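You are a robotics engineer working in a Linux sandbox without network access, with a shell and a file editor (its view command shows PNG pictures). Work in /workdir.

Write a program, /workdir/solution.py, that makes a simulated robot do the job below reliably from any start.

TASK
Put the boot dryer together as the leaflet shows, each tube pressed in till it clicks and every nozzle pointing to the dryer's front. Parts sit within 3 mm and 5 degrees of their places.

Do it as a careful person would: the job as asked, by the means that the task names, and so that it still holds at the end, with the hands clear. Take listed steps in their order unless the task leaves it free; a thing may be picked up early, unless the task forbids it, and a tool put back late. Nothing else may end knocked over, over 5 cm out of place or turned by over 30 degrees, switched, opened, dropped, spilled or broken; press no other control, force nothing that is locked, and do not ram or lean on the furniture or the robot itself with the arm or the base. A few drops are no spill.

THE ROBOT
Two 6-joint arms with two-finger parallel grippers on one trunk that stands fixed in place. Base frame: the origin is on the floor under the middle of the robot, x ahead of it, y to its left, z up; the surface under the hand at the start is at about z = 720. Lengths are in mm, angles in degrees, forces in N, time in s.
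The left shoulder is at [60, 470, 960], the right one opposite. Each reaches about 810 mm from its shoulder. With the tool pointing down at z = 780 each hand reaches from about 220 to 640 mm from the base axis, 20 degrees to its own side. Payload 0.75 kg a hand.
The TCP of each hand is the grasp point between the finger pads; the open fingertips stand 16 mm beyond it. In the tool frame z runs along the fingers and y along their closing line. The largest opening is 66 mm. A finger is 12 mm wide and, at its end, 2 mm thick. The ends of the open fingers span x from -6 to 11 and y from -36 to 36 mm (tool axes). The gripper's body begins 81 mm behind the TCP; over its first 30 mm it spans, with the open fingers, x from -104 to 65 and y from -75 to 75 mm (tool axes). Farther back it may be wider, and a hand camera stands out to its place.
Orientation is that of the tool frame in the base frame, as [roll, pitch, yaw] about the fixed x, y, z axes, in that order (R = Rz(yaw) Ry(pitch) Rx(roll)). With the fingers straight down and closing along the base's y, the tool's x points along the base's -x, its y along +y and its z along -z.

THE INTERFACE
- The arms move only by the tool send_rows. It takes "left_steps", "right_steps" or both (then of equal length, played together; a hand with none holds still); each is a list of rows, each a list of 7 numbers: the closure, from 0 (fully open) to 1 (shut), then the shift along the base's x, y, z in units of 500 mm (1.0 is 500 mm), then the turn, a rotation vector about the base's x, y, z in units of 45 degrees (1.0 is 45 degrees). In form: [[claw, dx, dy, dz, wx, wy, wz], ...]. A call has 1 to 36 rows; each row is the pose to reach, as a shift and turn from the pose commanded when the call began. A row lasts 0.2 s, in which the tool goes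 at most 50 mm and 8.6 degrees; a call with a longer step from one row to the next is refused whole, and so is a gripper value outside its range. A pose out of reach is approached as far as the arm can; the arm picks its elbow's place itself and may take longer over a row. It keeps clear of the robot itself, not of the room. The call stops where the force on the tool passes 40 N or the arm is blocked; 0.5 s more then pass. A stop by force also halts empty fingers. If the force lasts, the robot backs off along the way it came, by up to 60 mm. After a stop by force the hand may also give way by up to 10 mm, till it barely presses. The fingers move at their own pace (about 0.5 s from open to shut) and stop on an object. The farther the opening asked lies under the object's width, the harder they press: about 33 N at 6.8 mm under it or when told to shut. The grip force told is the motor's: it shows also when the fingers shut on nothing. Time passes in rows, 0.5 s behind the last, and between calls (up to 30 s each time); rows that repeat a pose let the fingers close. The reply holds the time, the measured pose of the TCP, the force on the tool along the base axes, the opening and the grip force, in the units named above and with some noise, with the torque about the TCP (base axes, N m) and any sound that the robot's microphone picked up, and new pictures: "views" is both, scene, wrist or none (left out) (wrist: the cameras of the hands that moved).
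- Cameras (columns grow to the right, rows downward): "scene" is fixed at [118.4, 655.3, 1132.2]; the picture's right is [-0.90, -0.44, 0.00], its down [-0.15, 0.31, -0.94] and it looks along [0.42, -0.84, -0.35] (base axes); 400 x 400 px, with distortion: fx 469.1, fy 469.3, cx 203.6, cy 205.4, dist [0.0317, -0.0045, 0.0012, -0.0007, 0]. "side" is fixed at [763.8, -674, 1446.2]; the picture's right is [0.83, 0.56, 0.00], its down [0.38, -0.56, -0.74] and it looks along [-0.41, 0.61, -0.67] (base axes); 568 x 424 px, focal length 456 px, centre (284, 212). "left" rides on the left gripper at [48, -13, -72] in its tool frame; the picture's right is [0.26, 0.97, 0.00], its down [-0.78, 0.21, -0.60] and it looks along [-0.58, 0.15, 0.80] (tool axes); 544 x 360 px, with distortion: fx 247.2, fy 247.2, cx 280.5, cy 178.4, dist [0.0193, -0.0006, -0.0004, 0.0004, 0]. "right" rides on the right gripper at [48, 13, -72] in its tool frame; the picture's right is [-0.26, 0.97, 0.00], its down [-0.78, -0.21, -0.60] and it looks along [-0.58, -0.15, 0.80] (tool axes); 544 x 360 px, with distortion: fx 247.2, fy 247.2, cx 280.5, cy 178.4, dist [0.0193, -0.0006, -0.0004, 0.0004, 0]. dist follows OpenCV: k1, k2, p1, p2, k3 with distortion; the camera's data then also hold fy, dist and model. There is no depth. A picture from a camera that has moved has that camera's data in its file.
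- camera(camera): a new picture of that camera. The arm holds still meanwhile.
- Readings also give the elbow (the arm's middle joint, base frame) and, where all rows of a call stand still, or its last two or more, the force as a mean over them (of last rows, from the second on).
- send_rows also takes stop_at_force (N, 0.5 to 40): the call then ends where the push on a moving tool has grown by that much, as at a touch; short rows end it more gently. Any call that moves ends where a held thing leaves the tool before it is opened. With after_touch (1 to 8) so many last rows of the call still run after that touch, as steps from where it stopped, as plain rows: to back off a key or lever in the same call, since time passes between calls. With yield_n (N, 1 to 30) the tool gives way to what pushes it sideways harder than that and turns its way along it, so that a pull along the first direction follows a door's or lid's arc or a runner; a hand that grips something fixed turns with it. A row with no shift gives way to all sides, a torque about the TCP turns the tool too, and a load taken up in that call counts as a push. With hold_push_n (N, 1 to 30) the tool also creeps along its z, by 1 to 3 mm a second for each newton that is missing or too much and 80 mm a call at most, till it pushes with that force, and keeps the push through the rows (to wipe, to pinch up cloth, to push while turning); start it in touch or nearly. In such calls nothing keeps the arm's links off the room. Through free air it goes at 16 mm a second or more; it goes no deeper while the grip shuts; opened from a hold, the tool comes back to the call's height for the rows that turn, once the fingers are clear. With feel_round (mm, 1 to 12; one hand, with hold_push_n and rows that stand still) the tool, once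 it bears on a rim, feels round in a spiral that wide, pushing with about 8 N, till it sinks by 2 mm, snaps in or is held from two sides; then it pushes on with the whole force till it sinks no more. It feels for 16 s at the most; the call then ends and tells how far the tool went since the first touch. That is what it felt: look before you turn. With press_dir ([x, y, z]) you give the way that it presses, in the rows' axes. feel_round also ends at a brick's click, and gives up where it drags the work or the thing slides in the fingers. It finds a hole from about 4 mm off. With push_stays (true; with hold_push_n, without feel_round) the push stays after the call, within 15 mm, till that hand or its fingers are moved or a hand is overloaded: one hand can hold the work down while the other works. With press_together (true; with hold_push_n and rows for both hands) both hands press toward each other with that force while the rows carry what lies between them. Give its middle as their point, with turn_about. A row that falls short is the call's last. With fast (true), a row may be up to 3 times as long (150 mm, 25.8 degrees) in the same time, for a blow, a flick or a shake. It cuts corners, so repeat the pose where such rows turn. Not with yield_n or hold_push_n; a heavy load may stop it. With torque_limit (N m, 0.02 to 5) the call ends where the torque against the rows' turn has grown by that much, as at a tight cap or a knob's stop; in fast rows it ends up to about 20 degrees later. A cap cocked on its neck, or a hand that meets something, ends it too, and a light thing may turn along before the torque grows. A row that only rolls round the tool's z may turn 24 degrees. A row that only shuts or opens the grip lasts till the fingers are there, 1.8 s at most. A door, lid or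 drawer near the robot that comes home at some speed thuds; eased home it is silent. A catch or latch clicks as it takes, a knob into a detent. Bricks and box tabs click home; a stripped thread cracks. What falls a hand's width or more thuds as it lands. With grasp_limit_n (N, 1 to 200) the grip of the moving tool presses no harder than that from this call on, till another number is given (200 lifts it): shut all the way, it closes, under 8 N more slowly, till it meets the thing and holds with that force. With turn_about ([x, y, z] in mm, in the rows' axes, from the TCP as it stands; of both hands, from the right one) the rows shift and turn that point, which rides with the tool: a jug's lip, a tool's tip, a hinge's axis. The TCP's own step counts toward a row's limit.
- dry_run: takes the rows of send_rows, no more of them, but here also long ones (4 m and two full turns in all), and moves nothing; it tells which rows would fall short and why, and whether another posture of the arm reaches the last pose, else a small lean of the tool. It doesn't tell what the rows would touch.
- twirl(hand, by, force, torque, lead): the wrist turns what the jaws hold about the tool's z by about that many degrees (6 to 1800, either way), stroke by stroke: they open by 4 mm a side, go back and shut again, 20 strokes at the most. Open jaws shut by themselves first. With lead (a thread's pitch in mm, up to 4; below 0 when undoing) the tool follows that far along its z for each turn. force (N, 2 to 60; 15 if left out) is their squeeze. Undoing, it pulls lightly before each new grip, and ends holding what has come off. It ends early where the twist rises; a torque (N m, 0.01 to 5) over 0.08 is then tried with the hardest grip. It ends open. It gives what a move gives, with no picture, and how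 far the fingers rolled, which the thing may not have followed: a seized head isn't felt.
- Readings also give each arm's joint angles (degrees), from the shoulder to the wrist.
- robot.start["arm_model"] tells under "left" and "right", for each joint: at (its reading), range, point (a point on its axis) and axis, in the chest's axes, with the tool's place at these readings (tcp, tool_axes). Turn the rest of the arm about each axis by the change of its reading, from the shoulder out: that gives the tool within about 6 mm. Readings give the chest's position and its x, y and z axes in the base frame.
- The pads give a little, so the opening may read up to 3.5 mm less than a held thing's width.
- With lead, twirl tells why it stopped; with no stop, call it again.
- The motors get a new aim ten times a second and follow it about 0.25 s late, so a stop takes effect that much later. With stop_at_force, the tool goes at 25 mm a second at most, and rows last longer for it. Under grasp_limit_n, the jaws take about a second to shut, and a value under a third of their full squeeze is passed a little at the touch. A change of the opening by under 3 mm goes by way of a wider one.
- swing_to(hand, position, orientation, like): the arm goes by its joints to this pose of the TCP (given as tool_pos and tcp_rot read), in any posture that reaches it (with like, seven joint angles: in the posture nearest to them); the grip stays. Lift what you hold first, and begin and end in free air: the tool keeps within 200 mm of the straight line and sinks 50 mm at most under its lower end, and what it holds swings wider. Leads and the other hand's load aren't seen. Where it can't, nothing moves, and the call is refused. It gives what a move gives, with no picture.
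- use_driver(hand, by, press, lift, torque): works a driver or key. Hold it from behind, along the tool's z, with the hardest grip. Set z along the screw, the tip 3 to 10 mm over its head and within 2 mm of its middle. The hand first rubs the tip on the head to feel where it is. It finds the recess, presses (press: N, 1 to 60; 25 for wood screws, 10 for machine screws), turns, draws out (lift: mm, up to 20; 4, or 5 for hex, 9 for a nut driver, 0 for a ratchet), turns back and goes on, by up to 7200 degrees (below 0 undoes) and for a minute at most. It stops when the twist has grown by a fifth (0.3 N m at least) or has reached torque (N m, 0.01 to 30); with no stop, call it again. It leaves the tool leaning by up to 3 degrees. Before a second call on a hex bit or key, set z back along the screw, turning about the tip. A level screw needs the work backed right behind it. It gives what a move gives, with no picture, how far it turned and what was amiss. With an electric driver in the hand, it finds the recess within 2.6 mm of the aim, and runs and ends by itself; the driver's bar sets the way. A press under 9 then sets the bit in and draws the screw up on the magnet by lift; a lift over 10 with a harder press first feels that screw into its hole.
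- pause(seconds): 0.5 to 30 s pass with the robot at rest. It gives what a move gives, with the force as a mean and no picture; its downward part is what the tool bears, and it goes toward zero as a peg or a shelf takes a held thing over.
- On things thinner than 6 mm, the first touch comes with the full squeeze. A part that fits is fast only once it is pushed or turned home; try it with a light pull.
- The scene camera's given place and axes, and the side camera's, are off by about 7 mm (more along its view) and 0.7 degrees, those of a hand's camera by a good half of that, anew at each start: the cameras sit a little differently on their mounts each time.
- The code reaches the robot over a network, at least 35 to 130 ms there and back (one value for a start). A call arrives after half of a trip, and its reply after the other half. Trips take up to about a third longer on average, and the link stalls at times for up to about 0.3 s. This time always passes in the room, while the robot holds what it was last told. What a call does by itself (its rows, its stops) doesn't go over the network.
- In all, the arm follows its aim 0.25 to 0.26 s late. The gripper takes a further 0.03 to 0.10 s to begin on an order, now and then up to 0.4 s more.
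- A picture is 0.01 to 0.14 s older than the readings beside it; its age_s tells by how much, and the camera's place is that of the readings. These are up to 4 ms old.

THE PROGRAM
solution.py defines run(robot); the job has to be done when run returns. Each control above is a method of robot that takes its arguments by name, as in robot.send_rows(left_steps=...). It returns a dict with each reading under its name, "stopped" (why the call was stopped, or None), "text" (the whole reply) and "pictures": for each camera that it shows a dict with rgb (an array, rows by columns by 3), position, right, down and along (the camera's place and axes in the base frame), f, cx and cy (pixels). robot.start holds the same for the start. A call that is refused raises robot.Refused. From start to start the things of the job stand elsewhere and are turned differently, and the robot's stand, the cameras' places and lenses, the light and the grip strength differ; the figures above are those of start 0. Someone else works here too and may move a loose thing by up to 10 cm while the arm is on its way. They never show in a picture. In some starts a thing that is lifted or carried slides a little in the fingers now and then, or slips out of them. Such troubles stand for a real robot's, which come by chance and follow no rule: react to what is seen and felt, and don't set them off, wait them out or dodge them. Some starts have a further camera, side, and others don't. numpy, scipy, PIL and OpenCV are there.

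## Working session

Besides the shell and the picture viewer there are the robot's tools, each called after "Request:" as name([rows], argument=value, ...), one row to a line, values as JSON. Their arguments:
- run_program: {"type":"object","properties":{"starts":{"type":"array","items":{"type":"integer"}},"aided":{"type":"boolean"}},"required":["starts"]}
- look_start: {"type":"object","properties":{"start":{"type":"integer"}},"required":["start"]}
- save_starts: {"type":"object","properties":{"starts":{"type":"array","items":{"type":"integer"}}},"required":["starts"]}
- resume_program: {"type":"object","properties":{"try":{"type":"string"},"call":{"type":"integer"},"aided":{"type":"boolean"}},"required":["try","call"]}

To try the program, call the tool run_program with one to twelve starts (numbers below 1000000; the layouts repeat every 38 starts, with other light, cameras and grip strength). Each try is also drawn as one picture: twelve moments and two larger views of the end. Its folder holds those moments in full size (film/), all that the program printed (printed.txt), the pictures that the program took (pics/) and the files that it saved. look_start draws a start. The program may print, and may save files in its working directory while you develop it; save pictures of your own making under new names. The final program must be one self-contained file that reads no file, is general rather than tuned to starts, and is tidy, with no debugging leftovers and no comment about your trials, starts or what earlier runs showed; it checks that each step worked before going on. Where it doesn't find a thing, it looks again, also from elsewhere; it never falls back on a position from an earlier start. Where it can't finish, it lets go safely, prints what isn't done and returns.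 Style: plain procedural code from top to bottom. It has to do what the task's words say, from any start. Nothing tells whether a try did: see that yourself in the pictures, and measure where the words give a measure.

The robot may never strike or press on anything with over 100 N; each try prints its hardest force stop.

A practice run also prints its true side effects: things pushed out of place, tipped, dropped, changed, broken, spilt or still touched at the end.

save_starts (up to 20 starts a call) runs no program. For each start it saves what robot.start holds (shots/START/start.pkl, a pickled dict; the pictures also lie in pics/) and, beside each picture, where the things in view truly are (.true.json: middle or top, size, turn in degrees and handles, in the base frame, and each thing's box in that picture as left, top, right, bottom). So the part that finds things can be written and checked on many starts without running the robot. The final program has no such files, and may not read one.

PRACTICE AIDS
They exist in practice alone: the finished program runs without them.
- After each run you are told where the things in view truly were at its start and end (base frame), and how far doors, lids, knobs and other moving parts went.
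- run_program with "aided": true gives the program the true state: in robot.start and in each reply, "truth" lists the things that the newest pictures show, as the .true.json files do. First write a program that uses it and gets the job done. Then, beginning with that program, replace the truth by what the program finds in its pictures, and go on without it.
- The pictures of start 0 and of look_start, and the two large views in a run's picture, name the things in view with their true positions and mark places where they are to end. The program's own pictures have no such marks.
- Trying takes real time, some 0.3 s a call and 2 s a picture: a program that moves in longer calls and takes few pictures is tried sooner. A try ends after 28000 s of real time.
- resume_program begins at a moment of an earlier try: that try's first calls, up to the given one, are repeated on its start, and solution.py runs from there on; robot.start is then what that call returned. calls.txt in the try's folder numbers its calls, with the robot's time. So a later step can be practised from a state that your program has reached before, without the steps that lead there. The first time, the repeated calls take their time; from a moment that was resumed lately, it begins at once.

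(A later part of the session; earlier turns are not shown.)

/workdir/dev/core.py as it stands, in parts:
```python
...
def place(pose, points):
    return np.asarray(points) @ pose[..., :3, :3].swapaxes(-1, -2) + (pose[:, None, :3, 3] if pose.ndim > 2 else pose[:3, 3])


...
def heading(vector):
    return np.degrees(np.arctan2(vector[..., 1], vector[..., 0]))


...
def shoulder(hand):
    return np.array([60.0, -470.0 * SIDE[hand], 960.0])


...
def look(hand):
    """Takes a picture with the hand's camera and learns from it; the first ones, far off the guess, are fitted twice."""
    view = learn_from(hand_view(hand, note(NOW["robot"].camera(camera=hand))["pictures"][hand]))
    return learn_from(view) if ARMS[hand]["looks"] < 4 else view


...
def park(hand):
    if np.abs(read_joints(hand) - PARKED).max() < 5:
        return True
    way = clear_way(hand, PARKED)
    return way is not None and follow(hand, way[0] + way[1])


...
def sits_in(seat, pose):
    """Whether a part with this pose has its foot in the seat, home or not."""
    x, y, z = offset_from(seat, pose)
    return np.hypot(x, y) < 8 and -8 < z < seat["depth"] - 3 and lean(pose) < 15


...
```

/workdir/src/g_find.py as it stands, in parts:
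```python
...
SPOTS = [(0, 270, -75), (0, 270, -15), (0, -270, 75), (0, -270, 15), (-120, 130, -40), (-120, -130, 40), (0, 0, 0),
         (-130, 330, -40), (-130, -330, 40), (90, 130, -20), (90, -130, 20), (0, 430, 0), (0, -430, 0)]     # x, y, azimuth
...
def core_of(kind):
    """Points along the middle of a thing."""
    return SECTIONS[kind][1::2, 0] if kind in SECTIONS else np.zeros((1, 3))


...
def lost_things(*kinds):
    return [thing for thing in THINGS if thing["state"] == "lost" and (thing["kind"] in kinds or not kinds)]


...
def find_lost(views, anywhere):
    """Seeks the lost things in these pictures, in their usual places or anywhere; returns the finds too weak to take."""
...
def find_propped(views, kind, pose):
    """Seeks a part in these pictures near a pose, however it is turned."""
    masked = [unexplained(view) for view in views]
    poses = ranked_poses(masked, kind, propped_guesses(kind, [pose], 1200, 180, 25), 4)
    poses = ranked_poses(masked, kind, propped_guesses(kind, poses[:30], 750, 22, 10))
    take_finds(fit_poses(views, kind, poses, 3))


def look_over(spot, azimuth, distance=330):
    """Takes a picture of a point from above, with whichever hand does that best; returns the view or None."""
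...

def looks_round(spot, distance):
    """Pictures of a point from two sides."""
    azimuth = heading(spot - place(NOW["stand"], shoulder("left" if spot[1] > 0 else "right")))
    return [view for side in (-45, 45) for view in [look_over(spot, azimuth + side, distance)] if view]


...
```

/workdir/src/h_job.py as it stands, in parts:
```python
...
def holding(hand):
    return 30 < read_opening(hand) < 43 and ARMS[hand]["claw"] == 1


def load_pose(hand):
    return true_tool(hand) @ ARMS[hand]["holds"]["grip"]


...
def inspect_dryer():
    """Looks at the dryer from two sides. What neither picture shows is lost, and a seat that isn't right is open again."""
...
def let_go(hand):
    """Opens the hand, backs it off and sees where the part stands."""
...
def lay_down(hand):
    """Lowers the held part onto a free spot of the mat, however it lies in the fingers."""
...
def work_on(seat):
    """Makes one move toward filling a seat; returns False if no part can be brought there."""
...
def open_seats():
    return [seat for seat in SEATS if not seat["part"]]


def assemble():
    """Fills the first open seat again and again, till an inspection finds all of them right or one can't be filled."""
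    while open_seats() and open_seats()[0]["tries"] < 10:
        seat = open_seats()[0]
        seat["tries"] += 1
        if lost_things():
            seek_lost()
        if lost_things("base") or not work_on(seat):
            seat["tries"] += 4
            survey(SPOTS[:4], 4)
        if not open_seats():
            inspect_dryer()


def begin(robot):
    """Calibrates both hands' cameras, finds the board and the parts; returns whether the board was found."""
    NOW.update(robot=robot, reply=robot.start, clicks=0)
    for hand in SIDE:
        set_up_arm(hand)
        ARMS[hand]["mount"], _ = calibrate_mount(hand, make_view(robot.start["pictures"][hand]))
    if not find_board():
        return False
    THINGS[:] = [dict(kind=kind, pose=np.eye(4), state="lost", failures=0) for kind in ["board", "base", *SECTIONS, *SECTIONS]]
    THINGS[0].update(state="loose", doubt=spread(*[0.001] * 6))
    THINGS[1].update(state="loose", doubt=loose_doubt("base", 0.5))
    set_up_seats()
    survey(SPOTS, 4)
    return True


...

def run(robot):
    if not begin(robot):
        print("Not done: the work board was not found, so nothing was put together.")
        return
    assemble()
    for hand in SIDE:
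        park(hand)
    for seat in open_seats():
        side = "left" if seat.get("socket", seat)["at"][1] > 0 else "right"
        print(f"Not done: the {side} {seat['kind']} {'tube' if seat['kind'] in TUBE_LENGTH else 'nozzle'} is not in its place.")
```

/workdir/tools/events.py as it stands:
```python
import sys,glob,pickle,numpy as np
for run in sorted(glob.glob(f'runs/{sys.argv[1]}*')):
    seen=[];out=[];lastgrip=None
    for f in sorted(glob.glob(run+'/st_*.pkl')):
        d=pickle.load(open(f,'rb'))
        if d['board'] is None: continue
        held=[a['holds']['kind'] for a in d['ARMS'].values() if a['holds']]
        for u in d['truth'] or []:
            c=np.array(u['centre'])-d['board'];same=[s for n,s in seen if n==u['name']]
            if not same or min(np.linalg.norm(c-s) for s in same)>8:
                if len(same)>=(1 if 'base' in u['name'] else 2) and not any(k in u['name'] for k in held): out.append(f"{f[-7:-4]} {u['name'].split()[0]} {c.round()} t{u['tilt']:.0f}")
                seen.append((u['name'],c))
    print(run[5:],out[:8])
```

```bash
cd /workdir; cp -r src src_v5; python - <<'EOF'
import re
p='src/g_find.py';s=open(p).read()
i=s.index('def looks_round(')
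s=s[:i]+'''def two_sides(x, y):
    """A spot with two azimuths, to look at it from two sides."""
    azimuth = heading((x, y, 0) - place(NOW["stand"], shoulder("left" if y > 0 else "right")))
    return [(x, y, azimuth - 45), (x, y, azimuth + 45)]


def views_of(spots, distance=330):
    return [view for x, y, azimuth in spots for view in [look_over(np.array([x, y, 30.0]), azimuth, distance)] if view]


def survey(spots, least):
    """Looks over one spot after another till nothing is lost, and returns whether that is so.

    Each search goes by the last so many pictures. What may be a lost part gets a closer look.
    """
    views, checked = [], []
    for spot in spots:
        views += views_of([spot])
        if len(views) < least:
            continue
        find_lost(views[-4:], anywhere=False)
        for _, kind, pose in sorted(find_lost(views[-least:], anywhere=True), key=lambda find: -find[0]):
            middle = place(pose, core_of(kind)).mean(0)
            if kind != "base" and all(norm(middle - other) > 25 for other in checked):
                checked.append(middle)
                find_propped(views[-1:] + views_of(two_sides(*middle[:2]), 270), kind, pose)
                break
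        if not lost_things():
            return True
    return False


def seek_lost():
    """Looks for what is lost, first round the place where it was last seen."""
    x, y, _ = lost_things()[0]["pose"][:3, 3]
    return survey(two_sides(x, y) + sorted(SPOTS, key=lambda spot: np.hypot(spot[0] - x, spot[1] - y)), 2)
'''
open(p,'w').write(s)

p='src/h_job.py';s=open(p).read()
i=s.index('def assemble():');j=s.index('def begin(')
s=s[:i]+'''def assemble():
    """Fills the first open seat again and again, till an inspection finds all of them right or one can't be filled."""
    missing = len(lost_things())
    while open_seats() and open_seats()[0]["tries"] < 10:
        seat = open_seats()[0]
        seat["tries"] += 1
        if len(lost_things()) > missing:
            seek_lost()
        missing = len(lost_things())
        if lost_things("base") or not work_on(seat):
            seat["tries"] += 4
            survey(SPOTS, 4)
        if not open_seats():
            inspect_dryer()
            if lost_things("base") and seek_lost():
                inspect_dryer()


'''+s[j:]
i=s.index('def run(robot):')
s=s[:i]+'''def clear_hands():
    """Lays down what a hand still holds and takes both hands away."""
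    for hand in SIDE:
        if ARMS[hand]["holds"]:
            if holding(hand) and not any(seat["on"] and sits_in(seat, load_pose(hand)) for seat in SEATS):
                lay_down(hand)
            let_go(hand)
    for hand in SIDE:
        park(hand)


def run(robot):
    if not begin(robot):
        print("Not done: the work board was not found, so nothing was put together.")
        return
    for step in (assemble, assemble, clear_hands):
        try:
            step()
        except (robot.Refused, np.linalg.LinAlgError) as trouble:
            print("A step was broken off:", trouble)
    for seat in open_seats():
        side = "left" if seat.get("socket", seat)["at"][1] > 0 else "right"
        print(f"Not done: the {side} {seat['kind']} {'tube' if seat['kind'] in TUBE_LENGTH else 'nozzle'} is not in its place.")
'''
open(p,'w').write(s)
EOF
sed -n '/^def clear_hands/,$p' src/h_job.py
```

```text
def clear_hands():
    """Lays down what a hand still holds and takes both hands away."""
    for hand in SIDE:
        if ARMS[hand]["holds"]:
            if holding(hand) and not any(seat["on"] and sits_in(seat, load_pose(hand)) for seat in SEATS):
                lay_down(hand)
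            let_go(hand)
    for hand in SIDE:
        park(hand)


def run(robot):
    if not begin(robot):
        print("Not done: the work board was not found, so nothing was put together.")
        return
    for step in (assemble, assemble, clear_hands):
        try:
            step()
        except (robot.Refused, np.linalg.LinAlgError) as trouble:
            print("A step was broken off:", trouble)
    for seat in open_seats():
        side = "left" if seat.get("socket", seat)["at"][1] > 0 else "right"
        print(f"Not done: the {side} {seat['kind']} {'tube' if seat['kind'] in TUBE_LENGTH else 'nozzle'} is not in its place.")
```

```bash
cd /workdir; python - <<'EOF'
p='src/h_job.py';s=open(p).read()
i=s.index('    for step in (assemble, assemble');j=s.index('    for seat in open_seats():\n        side')
s=s[:i]+'''    try:
        assemble()
    except robot.Refused as refusal:
        print("The work was broken off, because the robot refused a call:", refusal)
    clear_hands()
    if lost_things("base"):
        print("Not done: the dryer's base was not found.")
'''+s[j:]
open(p,'w').write(s)
EOF
sh dev/build.sh; (timeout 560 python tools/plan_test.py 18 36 6 16 4 > /tmp/p1.txt 2>&1 &  timeout 560 python tools/plan_test.py 22 24 5 17 1 23 29 > /tmp/p2.txt 2>&1; wait); cat /tmp/p1.txt /tmp/p2.txt
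```

```text
(370, -130) 36
    orange  5.5 r h  35 t 30 rel   0 | [ -60. -320.] az  60 q 151,  31,-148 c 17 -> [ 42.   75.  197.9] yaw 0 az   0 q  74,  66,  68 c 24
    orange  4.7 r h  32 t  0 rel 180 | [  55. -215.] az-145 q 113,  40, 164 c 14 -> [ 42.  -75.  197.9] yaw 0 az 180 q  85,  78,-143 c 24
    teal    7.2 r h  32 t 20 rel 180 | [ -60. -215.] az 155 q 126,  48,-152 c 15 -> [  55. -320.    2.] yaw 90 az -90 q 115,  46, 124 c 17
    teal    0.8 r h  32 t 40 rel   0 | [  55. -320.] az  90 q 113,  57,-141 c 17 -> [-40.  -45.  132.9] yaw 0 az   0 q 123,  45, 103 c 19
  time 47
(470, -130) 16
    orange  4.4 r h  32 t  0 rel 180 | [  55. -215.] az-145 q  87,  53, 160 c 14 -> [ 42.  -75.  197.9] yaw 0 az 180 q  56,  89,-149 c 24
    short   4.3 l h  78 t 70 rel  10 | [ 55. 215.] az  10 q  78,  60, 128 c 25 -> [-40.  -45.   57.9] yaw 310 az -40 q  53,  25, 101 c 40
  time 41
(470, 20) 4
    orange  4.8 r h  29 t 70 rel  30 | [ -60. -320.] az  90 q 116,  72,-161 c 10 -> [ 42.   75.  197.9] yaw 0 az  30 q  59,  27,  88 c 24
    orange 10.2 r h  33 t 20 rel   0 | [  55. -215.] az  35 q  89,  31,  -8 c 12 -> [ 42.  -75.  197.9] yaw 40 az  40 q  45,  73,   3 c 23
    orange  1.2 r h  29 t 80 rel -20 | [ 42. -75.] az  20 q  99,  42, 141 c 24 -> [ 42.  -75.  197.9] yaw 0 az -20 q  60,  79, 109 c 24
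  time 40
(520, -30) 6
    long    5.4 l h 134 t 80 rel  20 | [-60. 215.] az  20 q 105,  76, 144 c 40 -> [ 42.  -75.   57.9] yaw 310 az -30 q  48,  26, 111 c 40
    orange 10.5 r h  36 t 20 rel   0 | [  55. -215.] az  35 q  82,  36, -18 c 12 -> [ -60. -320.    2.] yaw 90 az  90 q 108,  43,-105 c 19
    orange  1.1 r h  32 t 60 rel   0 | [ -60. -320.] az  90 q 105,  68,-148 c 18 -> [ 42.  -75.  197.9] yaw 0 az   0 q  80,  44,  92 c 24
  time 36
(520, 70) 18
    orange  9.4 r h  29 t 70 rel  40 | [ -60. -320.] az 100 q  95,  76,-147 c 10 -> [-40.  -45.   57.9] yaw 340 az  20 q  81,  41, 134 c 22
    orange  0.7 l h  29 t 70 rel  10 | [-40. -45.] az -10 q  88,  49, 135 c 22 -> [ 42.   75.  197.9] yaw 0 az  10 q  86,  54, 112 c 24
    orange 11.0 r h  36 t 20 rel   0 | [  55. -215.] az  35 q  65,  43,  -4 c 12 -> [ -60. -320.    2.] yaw 100 az 100 q  98,  46, -99 c 19
    orange  1.6 r h  32 t 70 rel   0 | [ -60. -320.] az 100 q  95,  76,-147 c 13 -> [ 42.  -75.  197.9] yaw 0 az   0 q  54,  54,  93 c 25
    teal    5.5 r h  32 t 60 rel   0 | [ -60. -215.] az -25 q  88,  64, 134 c 12 -> [-40.   45.  132.9] yaw 30 az  30 q  54,  32,  73 c 24
    teal    0.8 l h  32 t 40 rel   0 | [-40.  45.] az  30 q  70,  72,  98 c 23 -> [-40.   45.  132.9] yaw 0 az   0 q  90,  44,  80 c 23
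  time 48
(370, -80) 22
    orange  6.8 r h  35 t 30 rel   0 | [ -60. -320.] az  60 q 153,  27,-150 c 17 -> [ 42.   75.  197.9] yaw 0 az   0 q  57,  73,  67 c 24
    orange  7.1 r h  36 t 20 rel   0 | [  55. -215.] az  35 q 124,  15, -26 c 12 -> [ 42.  -75.  197.9] yaw 0 az   0 q  90,  63,  54 c 25
    teal    7.3 r h  35 t 30 rel   0 | [ -60. -215.] az -25 q 139,  34, 136 c 17 -> [-40.  -45.  132.9] yaw 0 az   0 q 108,  50,  86 c  7
  time 37
(370, -30) 24
    orange 11.4 r h  32 t  0 rel 180 | [ -60. -320.] az-120 q 137,  28, 145 c 14 -> [-40.   45.   57.9] yaw 340 az 160 q  57,  74, -99 c 14
    orange  1.2 l h  35 t 50 rel   0 | [-40.  45.] az -20 q 104,  38, 119 c 22 -> [ 42.   75.  197.9] yaw 0 az   0 q  84,  59,  91 c 24
    orange  6.6 r h  36 t 20 rel   0 | [  55. -215.] az  35 q 118,  16,  -8 c 12 -> [ 42.  -75.  197.9] yaw 0 az   0 q  79,  68,  57 c 25
    teal    6.2 r h  35 t 30 rel   0 | [ -60. -215.] az -25 q 130,  38, 131 c 17 -> [-40.  -45.  132.9] yaw 0 az   0 q  97,  55,  85 c  7
  time 52
(370, 20) 5
    orange 10.7 r h  33 t 70 rel  60 | [ -60. -320.] az 120 q 117,  79,-164 c  8 -> [ 42.   75.  197.9] yaw 330 az  30 q  78,  36, 105 c 25
    orange  1.0 l h  29 t 70 rel -90 | [42. 75.] az-120 q  80,  85,-117 c 24 -> [ 42.   75.  197.9] yaw 0 az -90 q 108,  57,-124 c 24
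    orange  5.8 r h  36 t 20 rel   0 | [  55. -215.] az  35 q 112,  20,   4 c 12 -> [ 42.  -75.  197.9] yaw 0 az   0 q  65,  74,  59 c 25
    teal    5.8 r h  35 t 30 rel   0 | [ -60. -215.] az -25 q 120,  43, 126 c 17 -> [-40.  -45.  132.9] yaw 0 az   0 q  83,  61,  84 c  7
  time 46
(370, 70) 17
    orange 10.2 r h  33 t 70 rel  60 | [ -60. -320.] az 120 q 116,  78,-163 c  8 -> [ 42.   75.  197.9] yaw 330 az  30 q  59,  39,  92 c 25
    orange  1.0 l h  29 t 70 rel -90 | [42. 75.] az-120 q  86,  89,-121 c 24 -> [ 42.   75.  197.9] yaw 0 az -90 q 113,  62,-126 c 24
    orange  7.0 r h  36 t 20 rel   0 | [  55. -215.] az  35 q 103,  24,  13 c 12 -> [ 42.  -75.  197.9] yaw 0 az   0 q  45,  83,  59 c 25
    teal    4.9 r h  32 t 40 rel   0 | [  55. -320.] az -50 q 102,  58, 132 c 13 -> [-40.   45.  132.9] yaw 30 az  30 q  60,  50,  60 c 23
    teal    0.8 l h  32 t 40 rel   0 | [-40.  45.] az  30 q  93,  74, 116 c 23 -> [-40.   45.  132.9] yaw 0 az   0 q 110,  50, 101 c 23
    teal    5.8 r h  35 t 30 rel   0 | [ -60. -215.] az -25 q 109,  49, 123 c 17 -> [-40.  -45.  132.9] yaw 0 az   0 q  67,  68,  81 c  7
  time 49
(470, 70) 1
    orange  5.4 r h  30 t 70 rel  40 | [ -60. -320.] az 100 q 108,  74,-156 c 12 -> [ 42.   75.  197.9] yaw 0 az  40 q  46,  20,  63 c 24
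    orange 10.7 r h  36 t 20 rel   0 | [  55. -215.] az  35 q  81,  35,  -0 c 12 -> [ -60. -320.    2.] yaw 100 az 100 q 111,  40,-101 c 19
    orange  1.3 r h  31 t 60 rel   0 | [ -60. -320.] az 100 q 110,  65,-150 c 17 -> [ 42.  -75.  197.9] yaw 0 az   0 q  61,  57,  88 c 23
    teal    5.3 r h  32 t 60 rel   0 | [ -60. -215.] az -25 q  95,  66, 140 c 12 -> [-40.   45.  132.9] yaw 30 az  30 q  64,  34,  85 c 24
    teal    0.8 l h  32 t 40 rel   0 | [-40.  45.] az  30 q  79,  71, 104 c 23 -> [-40.   45.  132.9] yaw 0 az   0 q  98,  45,  88 c 23
  time 43
(520, -80) 23
    long    4.1 r h 120 t 70 rel  80 | [-60. 215.] az  80 q  59,  30,-111 c 30 -> [ 42.  -75.   57.9] yaw 0 az  80 q  85,  59,-119 c 40
    orange  5.2 r h  36 t 20 rel   0 | [  55. -215.] az  35 q  87,  34, -27 c 12 -> [ 42.  -75.  197.9] yaw 0 az   0 q  50,  75,  38 c 25
  time 36
(520, 20) 29
    orange  4.0 r h  29 t 70 rel  30 | [ -60. -320.] az  90 q 104,  73,-153 c 10 -> [ 42.   75.  197.9] yaw 0 az  30 q  44,  26,  70 c 24
    orange 10.5 r h  36 t 20 rel   0 | [  55. -215.] az  35 q  75,  39, -11 c 12 -> [ -60. -320.    2.] yaw 90 az  90 q 105,  42, -98 c 19
    orange  1.1 r h  32 t 60 rel   0 | [ -60. -320.] az  90 q 106,  65,-147 c 18 -> [ 42.  -75.  197.9] yaw 0 az   0 q  66,  49,  86 c 24
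  time 36
```

Request:
run_program(starts=[44,54,42,38,40,41,43,64,65,68,69,72], aided=true)

```text
start 44: the program ran to its end; ended at 899 s after 501 calls; force stops 0; side effects: none; picture: runs/018_start44/film.png
truly, at the start (base frame, mm): orange nozzle middle [561.0, -254.0, 781.0], turned -55.0 degrees; orange nozzle middle [452.0, -364.0, 781.0], turned -30.0 degrees; teal nozzle middle [570.0, -344.0, 774.0], turned -140.0 degrees; teal nozzle middle [453.0, -242.0, 774.0], turned -115.0 degrees; long dryer tube middle [575.0, 290.0, 809.0], turned -90.0 degrees; long dryer tube middle [460.0, 185.0, 809.0], turned -90.0 degrees; short dryer tube middle [575.0, 185.0, 777.0], turned -90.0 degrees; short dryer tube middle [460.0, 290.0, 777.0], turned -90.0 degrees; boot dryer base middle [520.0, -30.0, 769.0], turned -90.0 degrees; boot dryer work board middle [490.0, -30.0, 735.0], turned -90.0 degrees
truly, at the end (base frame, mm): orange nozzle middle [546.0, -104.0, 978.0], turned -91.0 degrees; orange nozzle middle [546.0, 45.0, 978.0], turned -88.0 degrees; teal nozzle middle [473.0, -75.0, 905.0], turned -90.0 degrees; teal nozzle middle [473.0, 15.0, 905.0], turned -90.0 degrees; long dryer tube middle [563.0, -105.0, 869.0], turned -33.0 degrees; long dryer tube middle [562.0, 45.0, 869.0], turned -179.0 degrees; short dryer tube middle [481.0, 15.0, 836.0], turned -34.0 degrees; short dryer tube middle [481.0, -75.0, 836.0], turned -162.0 degrees

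start 54: the program ran to its end; ended at 738 s after 405 calls; force stops 0; side effects: none; picture: runs/018_start54/film.png
truly, at the start (base frame, mm): orange nozzle middle [511.0, -355.0, 781.0], turned -55.0 degrees; orange nozzle middle [402.0, -465.0, 781.0], turned -30.0 degrees; teal nozzle middle [520.0, -444.0, 774.0], turned -140.0 degrees; teal nozzle middle [403.0, -342.0, 774.0], turned -115.0 degrees; long dryer tube middle [525.0, 190.0, 809.0], turned -90.0 degrees; long dryer tube middle [410.0, 85.0, 809.0], turned -90.0 degrees; short dryer tube middle [525.0, 85.0, 777.0], turned -90.0 degrees; short dryer tube middle [410.0, 190.0, 777.0], turned -90.0 degrees; boot dryer base middle [470.0, -130.0, 769.0], turned -90.0 degrees; boot dryer work board middle [440.0, -130.0, 735.0], turned -90.0 degrees; leaflet middle [741.0, -198.0, 853.0], turned -82.0 degrees
truly, at the end (base frame, mm): orange nozzle middle [496.0, -205.0, 978.0], turned -89.0 degrees; orange nozzle middle [496.0, -55.0, 978.0], turned -91.0 degrees; teal nozzle middle [423.0, -85.0, 905.0], turned -90.0 degrees; teal nozzle middle [423.0, -175.0, 905.0], turned -89.0 degrees; long dryer tube middle [512.0, -55.0, 869.0], turned -20.0 degrees; long dryer tube middle [512.0, -205.0, 869.0], turned -3.0 degrees; short dryer tube middle [430.0, -85.0, 836.0], turned -103.0 degrees; short dryer tube middle [430.0, -175.0, 836.0], turned -20.0 degrees

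start 42: the program ran to its end; ended at 698 s after 404 calls; force stops 0; side effects: none; picture: runs/018_start42/film.png
truly, at the start (base frame, mm): orange nozzle middle [511.0, -205.0, 781.0], turned -55.0 degrees; orange nozzle middle [402.0, -315.0, 781.0], turned -30.0 degrees; teal nozzle middle [520.0, -294.0, 774.0], turned -140.0 degrees; teal nozzle middle [403.0, -192.0, 774.0], turned -115.0 degrees; long dryer tube middle [525.0, 340.0, 809.0], turned -90.0 degrees; long dryer tube middle [410.0, 235.0, 809.0], turned -90.0 degrees; short dryer tube middle [525.0, 235.0, 777.0], turned -90.0 degrees; short dryer tube middle [410.0, 340.0, 777.0], turned -90.0 degrees; boot dryer base middle [470.0, 20.0, 769.0], turned -90.0 degrees; boot dryer work board middle [440.0, 20.0, 735.0], turned -90.0 degrees; leaflet middle [747.0, 35.0, 853.0], turned -84.0 degrees
truly, at the end (base frame, mm): orange nozzle middle [496.0, -54.0, 978.0], turned -91.0 degrees; orange nozzle middle [495.0, 95.0, 978.0], turned -89.0 degrees; teal nozzle middle [423.0, -25.0, 905.0], turned -89.0 degrees; teal nozzle middle [423.0, 65.0, 905.0], turned -90.0 degrees; long dryer tube middle [513.0, -55.0, 869.0], turned -81.0 degrees; long dryer tube middle [512.0, 95.0, 869.0], turned -87.0 degrees; short dryer tube middle [430.0, 65.0, 836.0], turned -32.0 degrees; short dryer tube middle [431.0, -25.0, 836.0], turned 22.0 degrees

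start 38: the program ran to its end; ended at 781 s after 423 calls; force stops 0; side effects: none; picture: runs/018_start38/film.png
truly, at the start (base frame, mm): orange nozzle middle [511.0, -305.0, 781.0], turned -55.0 degrees; orange nozzle middle [402.0, -415.0, 781.0], turned -30.0 degrees; teal nozzle middle [520.0, -394.0, 774.0], turned -140.0 degrees; teal nozzle middle [403.0, -292.0, 774.0], turned -115.0 degrees; long dryer tube middle [525.0, 240.0, 809.0], turned -90.0 degrees; long dryer tube middle [378.0, 135.0, 809.0], turned -122.0 degrees; short dryer tube middle [525.0, 135.0, 777.0], turned -90.0 degrees; short dryer tube middle [410.0, 240.0, 777.0], turned -90.0 degrees; boot dryer base middle [470.0, -80.0, 769.0], turned -90.0 degrees; boot dryer work board middle [440.0, -80.0, 735.0], turned -90.0 degrees
truly, at the end (base frame, mm): orange nozzle middle [496.0, -154.0, 978.0], turned -91.0 degrees; orange nozzle middle [496.0, -5.0, 978.0], turned -89.0 degrees; teal nozzle middle [423.0, -125.0, 905.0], turned -89.0 degrees; teal nozzle middle [423.0, -35.0, 905.0], turned -90.0 degrees; long dryer tube middle [513.0, -5.0, 869.0], turned -59.0 degrees; long dryer tube middle [513.0, -155.0, 869.0], turned -103.0 degrees; short dryer tube middle [431.0, -35.0, 836.0], turned -99.0 degrees; short dryer tube middle [431.0, -125.0, 836.0], turned -5.0 degrees

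start 40: the program ran to its end; ended at 605 s after 361 calls; force stops 0; side effects: none; picture: runs/018_start40/film.png
truly, at the start (base frame, mm): orange nozzle middle [461.0, -305.0, 781.0], turned -55.0 degrees; orange nozzle middle [352.0, -415.0, 781.0], turned -30.0 degrees; teal nozzle middle [470.0, -394.0, 774.0], turned -140.0 degrees; teal nozzle middle [353.0, -292.0, 774.0], turned -115.0 degrees; long dryer tube middle [475.0, 240.0, 809.0], turned -90.0 degrees; long dryer tube middle [360.0, 135.0, 809.0], turned -90.0 degrees; short dryer tube middle [475.0, 135.0, 777.0], turned -90.0 degrees; short dryer tube middle [360.0, 240.0, 777.0], turned -90.0 degrees; boot dryer base middle [420.0, -80.0, 769.0], turned -90.0 degrees; boot dryer work board middle [390.0, -80.0, 735.0], turned -90.0 degrees; leaflet middle [687.0, -119.0, 853.0], turned -92.0 degrees
truly, at the end (base frame, mm): orange nozzle middle [446.0, -155.0, 978.0], turned -90.0 degrees; orange nozzle middle [446.0, -6.0, 978.0], turned -88.0 degrees; teal nozzle middle [373.0, -35.0, 905.0], turned -90.0 degrees; teal nozzle middle [373.0, -125.0, 905.0], turned -90.0 degrees; long dryer tube middle [463.0, -5.0, 869.0], turned -2.0 degrees; long dryer tube middle [462.0, -155.0, 869.0], turned -35.0 degrees; short dryer tube middle [381.0, -35.0, 836.0], turned -91.0 degrees; short dryer tube middle [381.0, -125.0, 836.0], turned -151.0 degrees

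start 41: the program ran to its end; ended at 667 s after 387 calls; force stops 0; side effects: none; picture: runs/018_start41/film.png
truly, at the start (base frame, mm): orange nozzle middle [461.0, -255.0, 781.0], turned -55.0 degrees; orange nozzle middle [352.0, -365.0, 781.0], turned -30.0 degrees; teal nozzle middle [470.0, -344.0, 774.0], turned -140.0 degrees; teal nozzle middle [353.0, -242.0, 774.0], turned -115.0 degrees; long dryer tube middle [475.0, 290.0, 809.0], turned -90.0 degrees; long dryer tube middle [360.0, 185.0, 809.0], turned -90.0 degrees; short dryer tube middle [475.0, 185.0, 777.0], turned -90.0 degrees; short dryer tube middle [360.0, 290.0, 777.0], turned -90.0 degrees; boot dryer base middle [420.0, -30.0, 769.0], turned -90.0 degrees; boot dryer work board middle [390.0, -30.0, 735.0], turned -90.0 degrees; leaflet middle [674.0, -107.0, 853.0], turned -93.0 degrees
truly, at the end (base frame, mm): orange nozzle middle [446.0, -105.0, 978.0], turned -89.0 degrees; orange nozzle middle [446.0, 45.0, 978.0], turned -89.0 degrees; teal nozzle middle [373.0, -75.0, 905.0], turned -90.0 degrees; teal nozzle middle [373.0, 15.0, 905.0], turned -90.0 degrees; long dryer tube middle [463.0, -105.0, 869.0], turned -61.0 degrees; long dryer tube middle [463.0, 45.0, 869.0], turned -92.0 degrees; short dryer tube middle [381.0, 15.0, 836.0], turned 4.0 degrees; short dryer tube middle [381.0, -75.0, 836.0], turned 16.0 degrees

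start 43: the program ran to its end; ended at 809 s after 454 calls; force stops 0; side effects: none; picture: runs/018_start43/film.png
truly, at the start (base frame, mm): orange nozzle middle [411.0, -205.0, 781.0], turned -55.0 degrees; orange nozzle middle [302.0, -315.0, 781.0], turned -30.0 degrees; teal nozzle middle [420.0, -294.0, 774.0], turned -140.0 degrees; teal nozzle middle [303.0, -192.0, 774.0], turned -115.0 degrees; long dryer tube middle [425.0, 340.0, 809.0], turned -90.0 degrees; long dryer tube middle [310.0, 235.0, 809.0], turned -90.0 degrees; short dryer tube middle [425.0, 235.0, 777.0], turned -90.0 degrees; short dryer tube middle [310.0, 340.0, 777.0], turned -90.0 degrees; boot dryer base middle [370.0, 20.0, 769.0], turned -90.0 degrees; boot dryer work board middle [340.0, 20.0, 735.0], turned -90.0 degrees; leaflet middle [637.0, -4.0, 853.0], turned -85.0 degrees
truly, at the end (base frame, mm): orange nozzle middle [396.0, -55.0, 978.0], turned -90.0 degrees; orange nozzle middle [395.0, 95.0, 978.0], turned -89.0 degrees; teal nozzle middle [323.0, 65.0, 905.0], turned -90.0 degrees; teal nozzle middle [323.0, -24.0, 905.0], turned -90.0 degrees; long dryer tube middle [412.0, -55.0, 869.0], turned -96.0 degrees; long dryer tube middle [412.0, 95.0, 869.0], turned 91.0 degrees; short dryer tube middle [330.0, -25.0, 836.0], turned 0.0 degrees; short dryer tube middle [330.0, 65.0, 836.0], turned -149.0 degrees

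start 64: the program ran to its end; ended at 698 s after 396 calls; force stops 0; side effects: none; picture: runs/018_start64/film.png
truly, at the start (base frame, mm): orange nozzle middle [411.0, -205.0, 781.0], turned -55.0 degrees; orange nozzle middle [302.0, -315.0, 781.0], turned -30.0 degrees; teal nozzle middle [420.0, -294.0, 774.0], turned -140.0 degrees; teal nozzle middle [303.0, -192.0, 774.0], turned -115.0 degrees; long dryer tube middle [407.0, 319.0, 810.0], turned 151.0 degrees; long dryer tube middle [310.0, 235.0, 809.0], turned -90.0 degrees; short dryer tube middle [425.0, 235.0, 777.0], turned -90.0 degrees; short dryer tube middle [310.0, 340.0, 777.0], turned -90.0 degrees; boot dryer base middle [370.0, 20.0, 769.0], turned -90.0 degrees; boot dryer work board middle [340.0, 20.0, 735.0], turned -90.0 degrees; leaflet middle [616.0, 32.0, 853.0], turned -91.0 degrees
truly, at the end (base frame, mm): orange nozzle middle [396.0, -55.0, 978.0], turned -91.0 degrees; orange nozzle middle [396.0, 95.0, 978.0], turned -90.0 degrees; teal nozzle middle [323.0, 65.0, 905.0], turned -90.0 degrees; teal nozzle middle [323.0, -25.0, 905.0], turned -89.0 degrees; long dryer tube middle [412.0, -55.0, 869.0], turned 172.0 degrees; long dryer tube middle [412.0, 95.0, 869.0], turned 101.0 degrees; short dryer tube middle [330.0, -25.0, 836.0], turned -7.0 degrees; short dryer tube middle [330.0, 65.0, 836.0], turned 22.0 degrees

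start 65: the program ran to its end; ended at 677 s after 376 calls; force stops 0; side effects: none; picture: runs/018_start65/film.png
truly, at the start (base frame, mm): orange nozzle middle [461.0, -205.0, 781.0], turned -55.0 degrees; orange nozzle middle [352.0, -315.0, 781.0], turned -30.0 degrees; teal nozzle middle [470.0, -294.0, 774.0], turned -140.0 degrees; teal nozzle middle [353.0, -192.0, 774.0], turned -115.0 degrees; long dryer tube middle [455.0, 321.0, 810.0], turned 150.0 degrees; long dryer tube middle [360.0, 235.0, 809.0], turned -90.0 degrees; short dryer tube middle [475.0, 235.0, 777.0], turned -90.0 degrees; short dryer tube middle [360.0, 340.0, 777.0], turned -90.0 degrees; boot dryer base middle [420.0, 20.0, 769.0], turned -90.0 degrees; boot dryer work board middle [390.0, 20.0, 735.0], turned -90.0 degrees; leaflet middle [701.0, -11.0, 853.0], turned -95.0 degrees
truly, at the end (base frame, mm): orange nozzle middle [445.0, -56.0, 978.0], turned -89.0 degrees; orange nozzle middle [445.0, 94.0, 978.0], turned -89.0 degrees; teal nozzle middle [373.0, -25.0, 905.0], turned -90.0 degrees; teal nozzle middle [372.0, 65.0, 905.0], turned -90.0 degrees; long dryer tube middle [462.0, -55.0, 869.0], turned 168.0 degrees; long dryer tube middle [462.0, 95.0, 869.0], turned 99.0 degrees; short dryer tube middle [380.0, -25.0, 836.0], turned 5.0 degrees; short dryer tube middle [380.0, 65.0, 836.0], turned 13.0 degrees

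start 68: the program ran to its end; ended at 696 s after 393 calls; force stops 0; side effects: none; picture: runs/018_start68/film.png
truly, at the start (base frame, mm): orange nozzle middle [511.0, -204.0, 781.0], turned -55.0 degrees; orange nozzle middle [402.0, -314.0, 781.0], turned -30.0 degrees; teal nozzle middle [520.0, -294.0, 774.0], turned -140.0 degrees; teal nozzle middle [403.0, -192.0, 774.0], turned -115.0 degrees; long dryer tube middle [505.0, 320.0, 810.0], turned 64.0 degrees; long dryer tube middle [410.0, 235.0, 809.0], turned -90.0 degrees; short dryer tube middle [525.0, 235.0, 777.0], turned -90.0 degrees; short dryer tube middle [410.0, 340.0, 777.0], turned -90.0 degrees; boot dryer base middle [470.0, 20.0, 769.0], turned -90.0 degrees; boot dryer work board middle [440.0, 20.0, 735.0], turned -90.0 degrees; leaflet middle [710.0, 50.0, 853.0], turned -90.0 degrees
truly, at the end (base frame, mm): orange nozzle middle [496.0, -55.0, 978.0], turned -90.0 degrees; orange nozzle middle [495.0, 95.0, 978.0], turned -89.0 degrees; teal nozzle middle [422.0, -25.0, 905.0], turned -89.0 degrees; teal nozzle middle [423.0, 65.0, 905.0], turned -89.0 degrees; long dryer tube middle [512.0, -55.0, 869.0], turned 83.0 degrees; long dryer tube middle [512.0, 95.0, 869.0], turned -93.0 degrees; short dryer tube middle [430.0, 65.0, 836.0], turned -35.0 degrees; short dryer tube middle [430.0, -25.0, 836.0], turned 2.0 degrees

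start 69: the program ran to its end; ended at 1099 s after 587 calls; force stops 0; side effects: none; picture: runs/018_start69/film.png
truly, at the start (base frame, mm): orange nozzle middle [561.0, -155.0, 781.0], turned -55.0 degrees; orange nozzle middle [452.0, -265.0, 781.0], turned -30.0 degrees; teal nozzle middle [570.0, -244.0, 774.0], turned -140.0 degrees; teal nozzle middle [453.0, -142.0, 774.0], turned -115.0 degrees; long dryer tube middle [575.0, 390.0, 809.0], turned -90.0 degrees; long dryer tube middle [460.0, 285.0, 809.0], turned -90.0 degrees; short dryer tube middle [575.0, 285.0, 777.0], turned -90.0 degrees; short dryer tube middle [460.0, 390.0, 777.0], turned -90.0 degrees; boot dryer base middle [520.0, 70.0, 769.0], turned -90.0 degrees; boot dryer work board middle [490.0, 70.0, 735.0], turned -90.0 degrees
truly, at the end (base frame, mm): orange nozzle middle [545.0, -5.0, 978.0], turned -90.0 degrees; orange nozzle middle [546.0, 145.0, 978.0], turned -90.0 degrees; teal nozzle middle [473.0, 25.0, 905.0], turned -89.0 degrees; teal nozzle middle [473.0, 115.0, 905.0], turned -90.0 degrees; long dryer tube middle [562.0, -5.0, 869.0], turned -95.0 degrees; long dryer tube middle [563.0, 145.0, 869.0], turned -96.0 degrees; short dryer tube middle [481.0, 115.0, 836.0], turned -29.0 degrees; short dryer tube middle [480.0, 25.0, 836.0], turned -6.0 degrees

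start 72: the program ran to its end; ended at 826 s after 470 calls; force stops 0; side effects: none; picture: runs/018_start72/film.png
truly, at the start (base frame, mm): orange nozzle middle [511.0, -255.0, 781.0], turned -55.0 degrees; orange nozzle middle [402.0, -365.0, 781.0], turned -30.0 degrees; teal nozzle middle [520.0, -344.0, 774.0], turned -140.0 degrees; teal nozzle middle [403.0, -242.0, 774.0], turned -115.0 degrees; long dryer tube middle [525.0, 290.0, 809.0], turned -90.0 degrees; long dryer tube middle [410.0, 185.0, 809.0], turned -90.0 degrees; short dryer tube middle [525.0, 185.0, 777.0], turned -90.0 degrees; short dryer tube middle [429.0, 271.0, 777.0], turned 62.0 degrees; boot dryer base middle [470.0, -30.0, 769.0], turned -90.0 degrees; boot dryer work board middle [440.0, -30.0, 735.0], turned -90.0 degrees
truly, at the end (base frame, mm): orange nozzle middle [496.0, -105.0, 978.0], turned -90.0 degrees; orange nozzle middle [496.0, 45.0, 978.0], turned -91.0 degrees; teal nozzle middle [423.0, -74.0, 905.0], turned -90.0 degrees; teal nozzle middle [423.0, 15.0, 905.0], turned -90.0 degrees; long dryer tube middle [513.0, -105.0, 869.0], turned -31.0 degrees; long dryer tube middle [513.0, 45.0, 869.0], turned 179.0 degrees; short dryer tube middle [431.0, 15.0, 836.0], turned -46.0 degrees; short dryer tube middle [431.0, -75.0, 836.0], turned 121.0 degrees
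```

View /workdir/runs/018_start69/film.png

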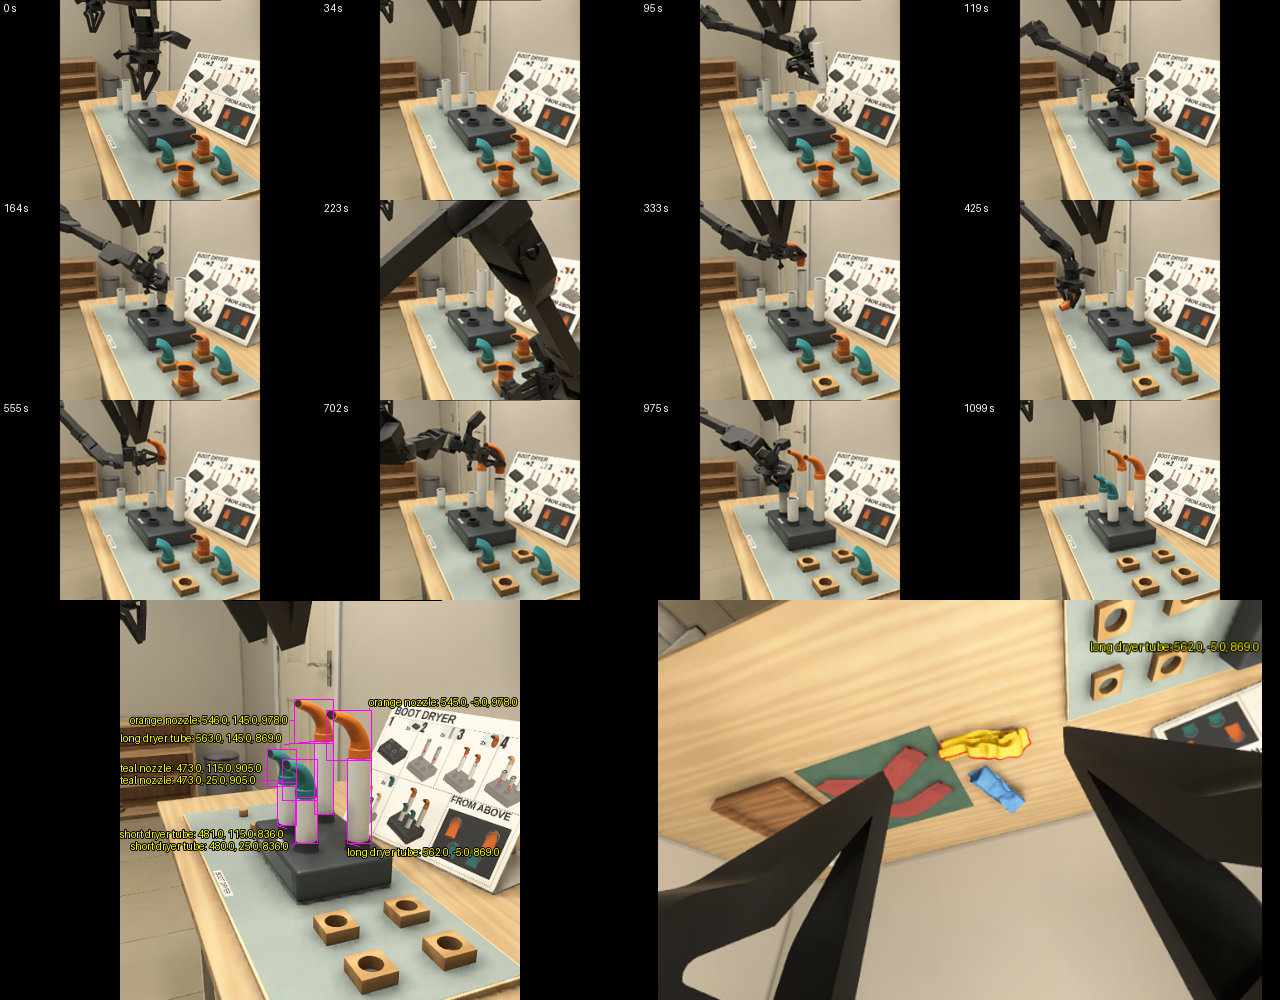

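```bash
cd /workdir; for d in runs/018_*; do echo "== $d $(tail -1 $d/dbg.txt) moves $(grep -c '^> work_on' $d/dbg.txt) looks_over $(grep -c '^> look_over' $d/dbg.txt) propped $(grep -c '^> find_propped' $d/dbg.txt) feel $(grep -c feel_round $d/dbg.txt) snaps $(grep -c snap $d/dbg.txt) unsure $(grep -c UNSURE $d/dbg.txt)"; grep -E 'FAILED|hover.*False|insert.*False|sits_right.*False' $d/dbg.txt | cut -c1-170; cat $d/printed.txt | head -5; done; python tools/events.py 018
```

```text
== runs/018_start38 END cpu 260 wall 1770 moves 10 looks_over 8 propped 0 feel 0 snaps 4 unsure 5
 !! FAILED is_there view base@[0.2 -0.2 -0.2]
 < hover left seat[42.0 75.0 57.6] 80 = False [-261.5 470.6 319.1] 
 < sits_right seat[42.4 -75.0 198.4] orange@[45.2 -75.3 196.3] 2.35 = False  [2.9 -0.3 -2.1] yaw -0.7 lean 0.7
 < sits_right seat[-40.0 -45.3 133.4] teal@[-38.8 -45.4 131.3] 2.35 = False  [1.2 -0.1 -2.1] yaw 0.4 lean 1.0
== runs/018_start40 END cpu 190 wall 1398 moves 8 looks_over 6 propped 0 feel 0 snaps 4 unsure 0
 < hover right seat[-39.6 -45.3 133.0] 0 = False [-0.5 2.1 40.6] 
== runs/018_start41 END cpu 192 wall 1498 moves 8 looks_over 6 propped 0 feel 0 snaps 4 unsure 0
== runs/018_start42 END cpu 207 wall 1560 moves 9 looks_over 6 propped 0 feel 0 snaps 4 unsure 1
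 < sits_right seat[42.1 -75.1 198.0] orange@[42.0 -74.6 197.9] 2.35 = False  [-0.1 0.4 -0.2] yaw 41.0 lean 0.1
== runs/018_start43 END cpu 254 wall 1779 moves 10 looks_over 6 propped 0 feel 0 snaps 4 unsure 0
 < sits_right seat[42.2 74.4 198.0] orange@[-40.0 -45.7 56.7] 2.35 = False  [-82.2 -120.1 -141.3] yaw 20.1 lean 0.4
 < hover right seat[-40.5 45.2 133.3] 0 = False [-1.0 -0.5 45.2] 
 < sits_right seat[-40.3 -44.9 133.1] teal@[-40.3 -44.9 133.0] 2.35 = False  [0.0 -0.1 -0.1] yaw 30.5 lean 0.1
== runs/018_start44 END cpu 293 wall 1937 moves 12 looks_over 12 propped 0 feel 0 snaps 4 unsure 6
 < sits_right seat[41.9 -74.7 198.2] orange@[-60.8 -319.4 1.2] 2.35 = False  [-102.9 -244.6 -197.0] yaw 89.1 lean 0.0
 < hover right seat[41.7 -74.5 198.2] 0 = False [-0.4 -0.6 36.2] 
 < sits_right seat[42.6 75.7 198.2] orange@[43.3 76.6 195.7] 3.20 = False  [0.7 1.0 -2.5] yaw 3.5 lean 1.5
 < sits_right seat[42.6 75.5 198.5] orange@[43.4 76.5 195.7] 3.20 = False  [0.7 0.9 -2.8] yaw 3.4 lean 1.4
 < sits_right seat[42.5 -75.1 199.0] orange@[43.6 -76.0 197.9] 3.20 = False  [1.2 -0.9 -1.1] yaw 4.0 lean 0.6
== runs/018_start54 END cpu 223 wall 1646 moves 9 looks_over 6 propped 0 feel 0 snaps 4 unsure 0
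 < sits_right seat[42.0 74.1 198.2] orange@[42.8 73.7 197.3] 2.35 = False  [0.8 -0.4 -0.9] yaw -4.1 lean 0.3
== runs/018_start64 END cpu 253 wall 1703 moves 9 looks_over 6 propped 0 feel 0 snaps 4 unsure 0
 < sits_right seat[42.3 74.5 197.5] orange@[43.4 74.8 197.5] 2.35 = False  [1.1 0.3 -0.1] yaw -29.1 lean 0.2
== runs/018_start65 END cpu 254 wall 1632 moves 8 looks_over 6 propped 0 feel 0 snaps 4 unsure 0
== runs/018_start68 END cpu 250 wall 1638 moves 9 looks_over 6 propped 0 feel 0 snaps 4 unsure 2
 < sits_right seat[42.9 -75.0 197.9] orange@[43.3 -74.5 197.1] 2.35 = False  [0.4 0.5 -0.8] yaw 30.1 lean 0.3
== runs/018_start69 END cpu 413 wall 2269 moves 12 looks_over 10 propped 1 feel 0 snaps 4 unsure 10
 < sits_right seat[42.4 74.5 197.6] orange@[-37.6 -45.4 58.1] 2.35 = False  [-80.3 -119.6 -139.5] yaw -19.1 lean 0.1
 < hover left seat[42.0 74.3 197.7] 0 = False [-1.0 1.8 55.2] 
 < hover left seat[42.0 74.3 197.7] 0 = False [0.6 0.2 50.4] 
 < hover left seat[42.0 74.3 197.7] 0 = False [-0.5 0.0 49.4] 
 < hover left seat[42.0 74.3 197.7] 10 = False [-1.2 3.1 49.3] 
 < hover left seat[42.0 74.3 197.7] 350 = False [-0.7 -1.0 50.1] 
 < hover left seat[-39.5 44.1 57.6] 0 = False [0.6 1.1 51.6] 
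 < hover left seat[-39.1 -46.0 57.6] 340 = False [-0.6 -1.5 56.4] 
 < hover left seat[-39.1 -46.0 57.6] 350 = False [-0.3 1.1 52.0] 
 !! FAILED is_there view orange@[-166.0 160.9 8.9]
 < sits_right seat[42.3 74.6 197.7] orange@[-166.0 160.9 8.9] 2.50 = False  [-208.1 86.6 -188.8] yaw -25.5 lean 80.1
 < sits_right seat[42.3 -75.1 197.8] orange@[-61.1 -320.0 1.1] 2.35 = False  [-103.5 -244.9 -196.6] yaw 110.1 lean 0.2
 < hover right seat[42.4 -75.1 198.0] 0 = False [-2.6 -1.0 50.9] 
 < sits_right seat[-39.2 44.7 132.8] teal@[-39.2 44.9 132.7] 2.35 = False  [0.0 0.2 -0.1] yaw 30.6 lean 0.2
== runs/018_start72 END cpu 284 wall 1795 moves 11 looks_over 8 propped 0 feel 0 snaps 4 unsure 2
 < sits_right seat[42.6 -75.4 197.8] orange@[44.8 -75.0 196.4] 2.35 = False  [2.2 0.4 -1.4] yaw 0.7 lean 0.5
 < sits_right seat[-39.6 -44.8 133.0] teal@[-38.0 -44.9 130.7] 2.35 = False  [1.5 -0.1 -2.3] yaw 0.6 lean 1.1
 < sits_right seat[42.9 75.4 197.8] orange@[45.1 76.6 195.0] 3.20 = False  [2.3 1.2 -2.8] yaw -0.5 lean 1.0
018_start38 ['054 long [ 42. -75. 138.] t0', '110 long [ 42.  75. 138.] t0', '261 short [-39. -45. 104.] t0', '300 short [-40.  45. 104.] t0']
018_start40 ['053 long [ 42. -75. 138.] t0', '094 long [ 43.  75. 138.] t0', '220 short [-40. -45. 104.] t0', '259 short [-39.  45. 104.] t0']
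018_start41 ['058 long [ 42. -75. 138.] t0', '097 long [ 42.  75. 138.] t0', '241 short [-40. -45. 104.] t0', '288 short [-39.  45. 104.] t0']
018_start42 ['060 long [ 42. -75. 138.] t0', '099 long [ 42.  75. 138.] t0', '264 short [-40. -45. 104.] t0', '304 short [-40.  45. 104.] t0']
018_start43 ['055 long [ 42. -75. 138.] t0', '095 long [ 42.  75. 138.] t0', '282 short [-40. -45. 104.] t0', '319 short [-40.  45. 104.] t0']
018_start44 ['056 long [ 42. -75. 138.] t0', '095 long [ 42.  75. 138.] t0', '279 short [-40. -45. 104.] t0', '316 short [-40.  45. 104.] t0']
018_start54 ['054 long [ 42. -75. 138.] t0', '097 long [ 42.  75. 138.] t0', '259 short [-40. -45. 104.] t0', '307 short [-40.  45. 104.] t0']
018_start64 ['055 long [ 42. -75. 138.] t0', '093 long [ 42.  75. 138.] t0', '258 short [-40. -45. 104.] t0', '298 short [-40.  45. 104.] t0']
018_start65 ['055 long [ 42. -75. 138.] t0', '095 long [ 42.  75. 138.] t0', '228 short [-40. -45. 104.] t0', '276 short [-40.  45. 104.] t0']
018_start68 ['055 long [ 42. -75. 138.] t0', '093 long [ 42.  75. 138.] t0', '251 short [-40. -45. 104.] t0', '291 short [-40.  45. 104.] t0']
018_start69 ['057 long [ 42. -75. 138.] t0', '103 long [ 42.  75. 138.] t0', '219 orange [-112.  173.   26.] t135', '403 short [-40. -45. 104.] t0', '443 short [-40.  45. 104.] t0']
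018_start72 ['056 long [ 42. -75. 138.] t0', '098 long [ 42.  75. 138.] t0', '265 short [-40. -45. 104.] t0', '304 short [-40.  45. 104.] t0']
```

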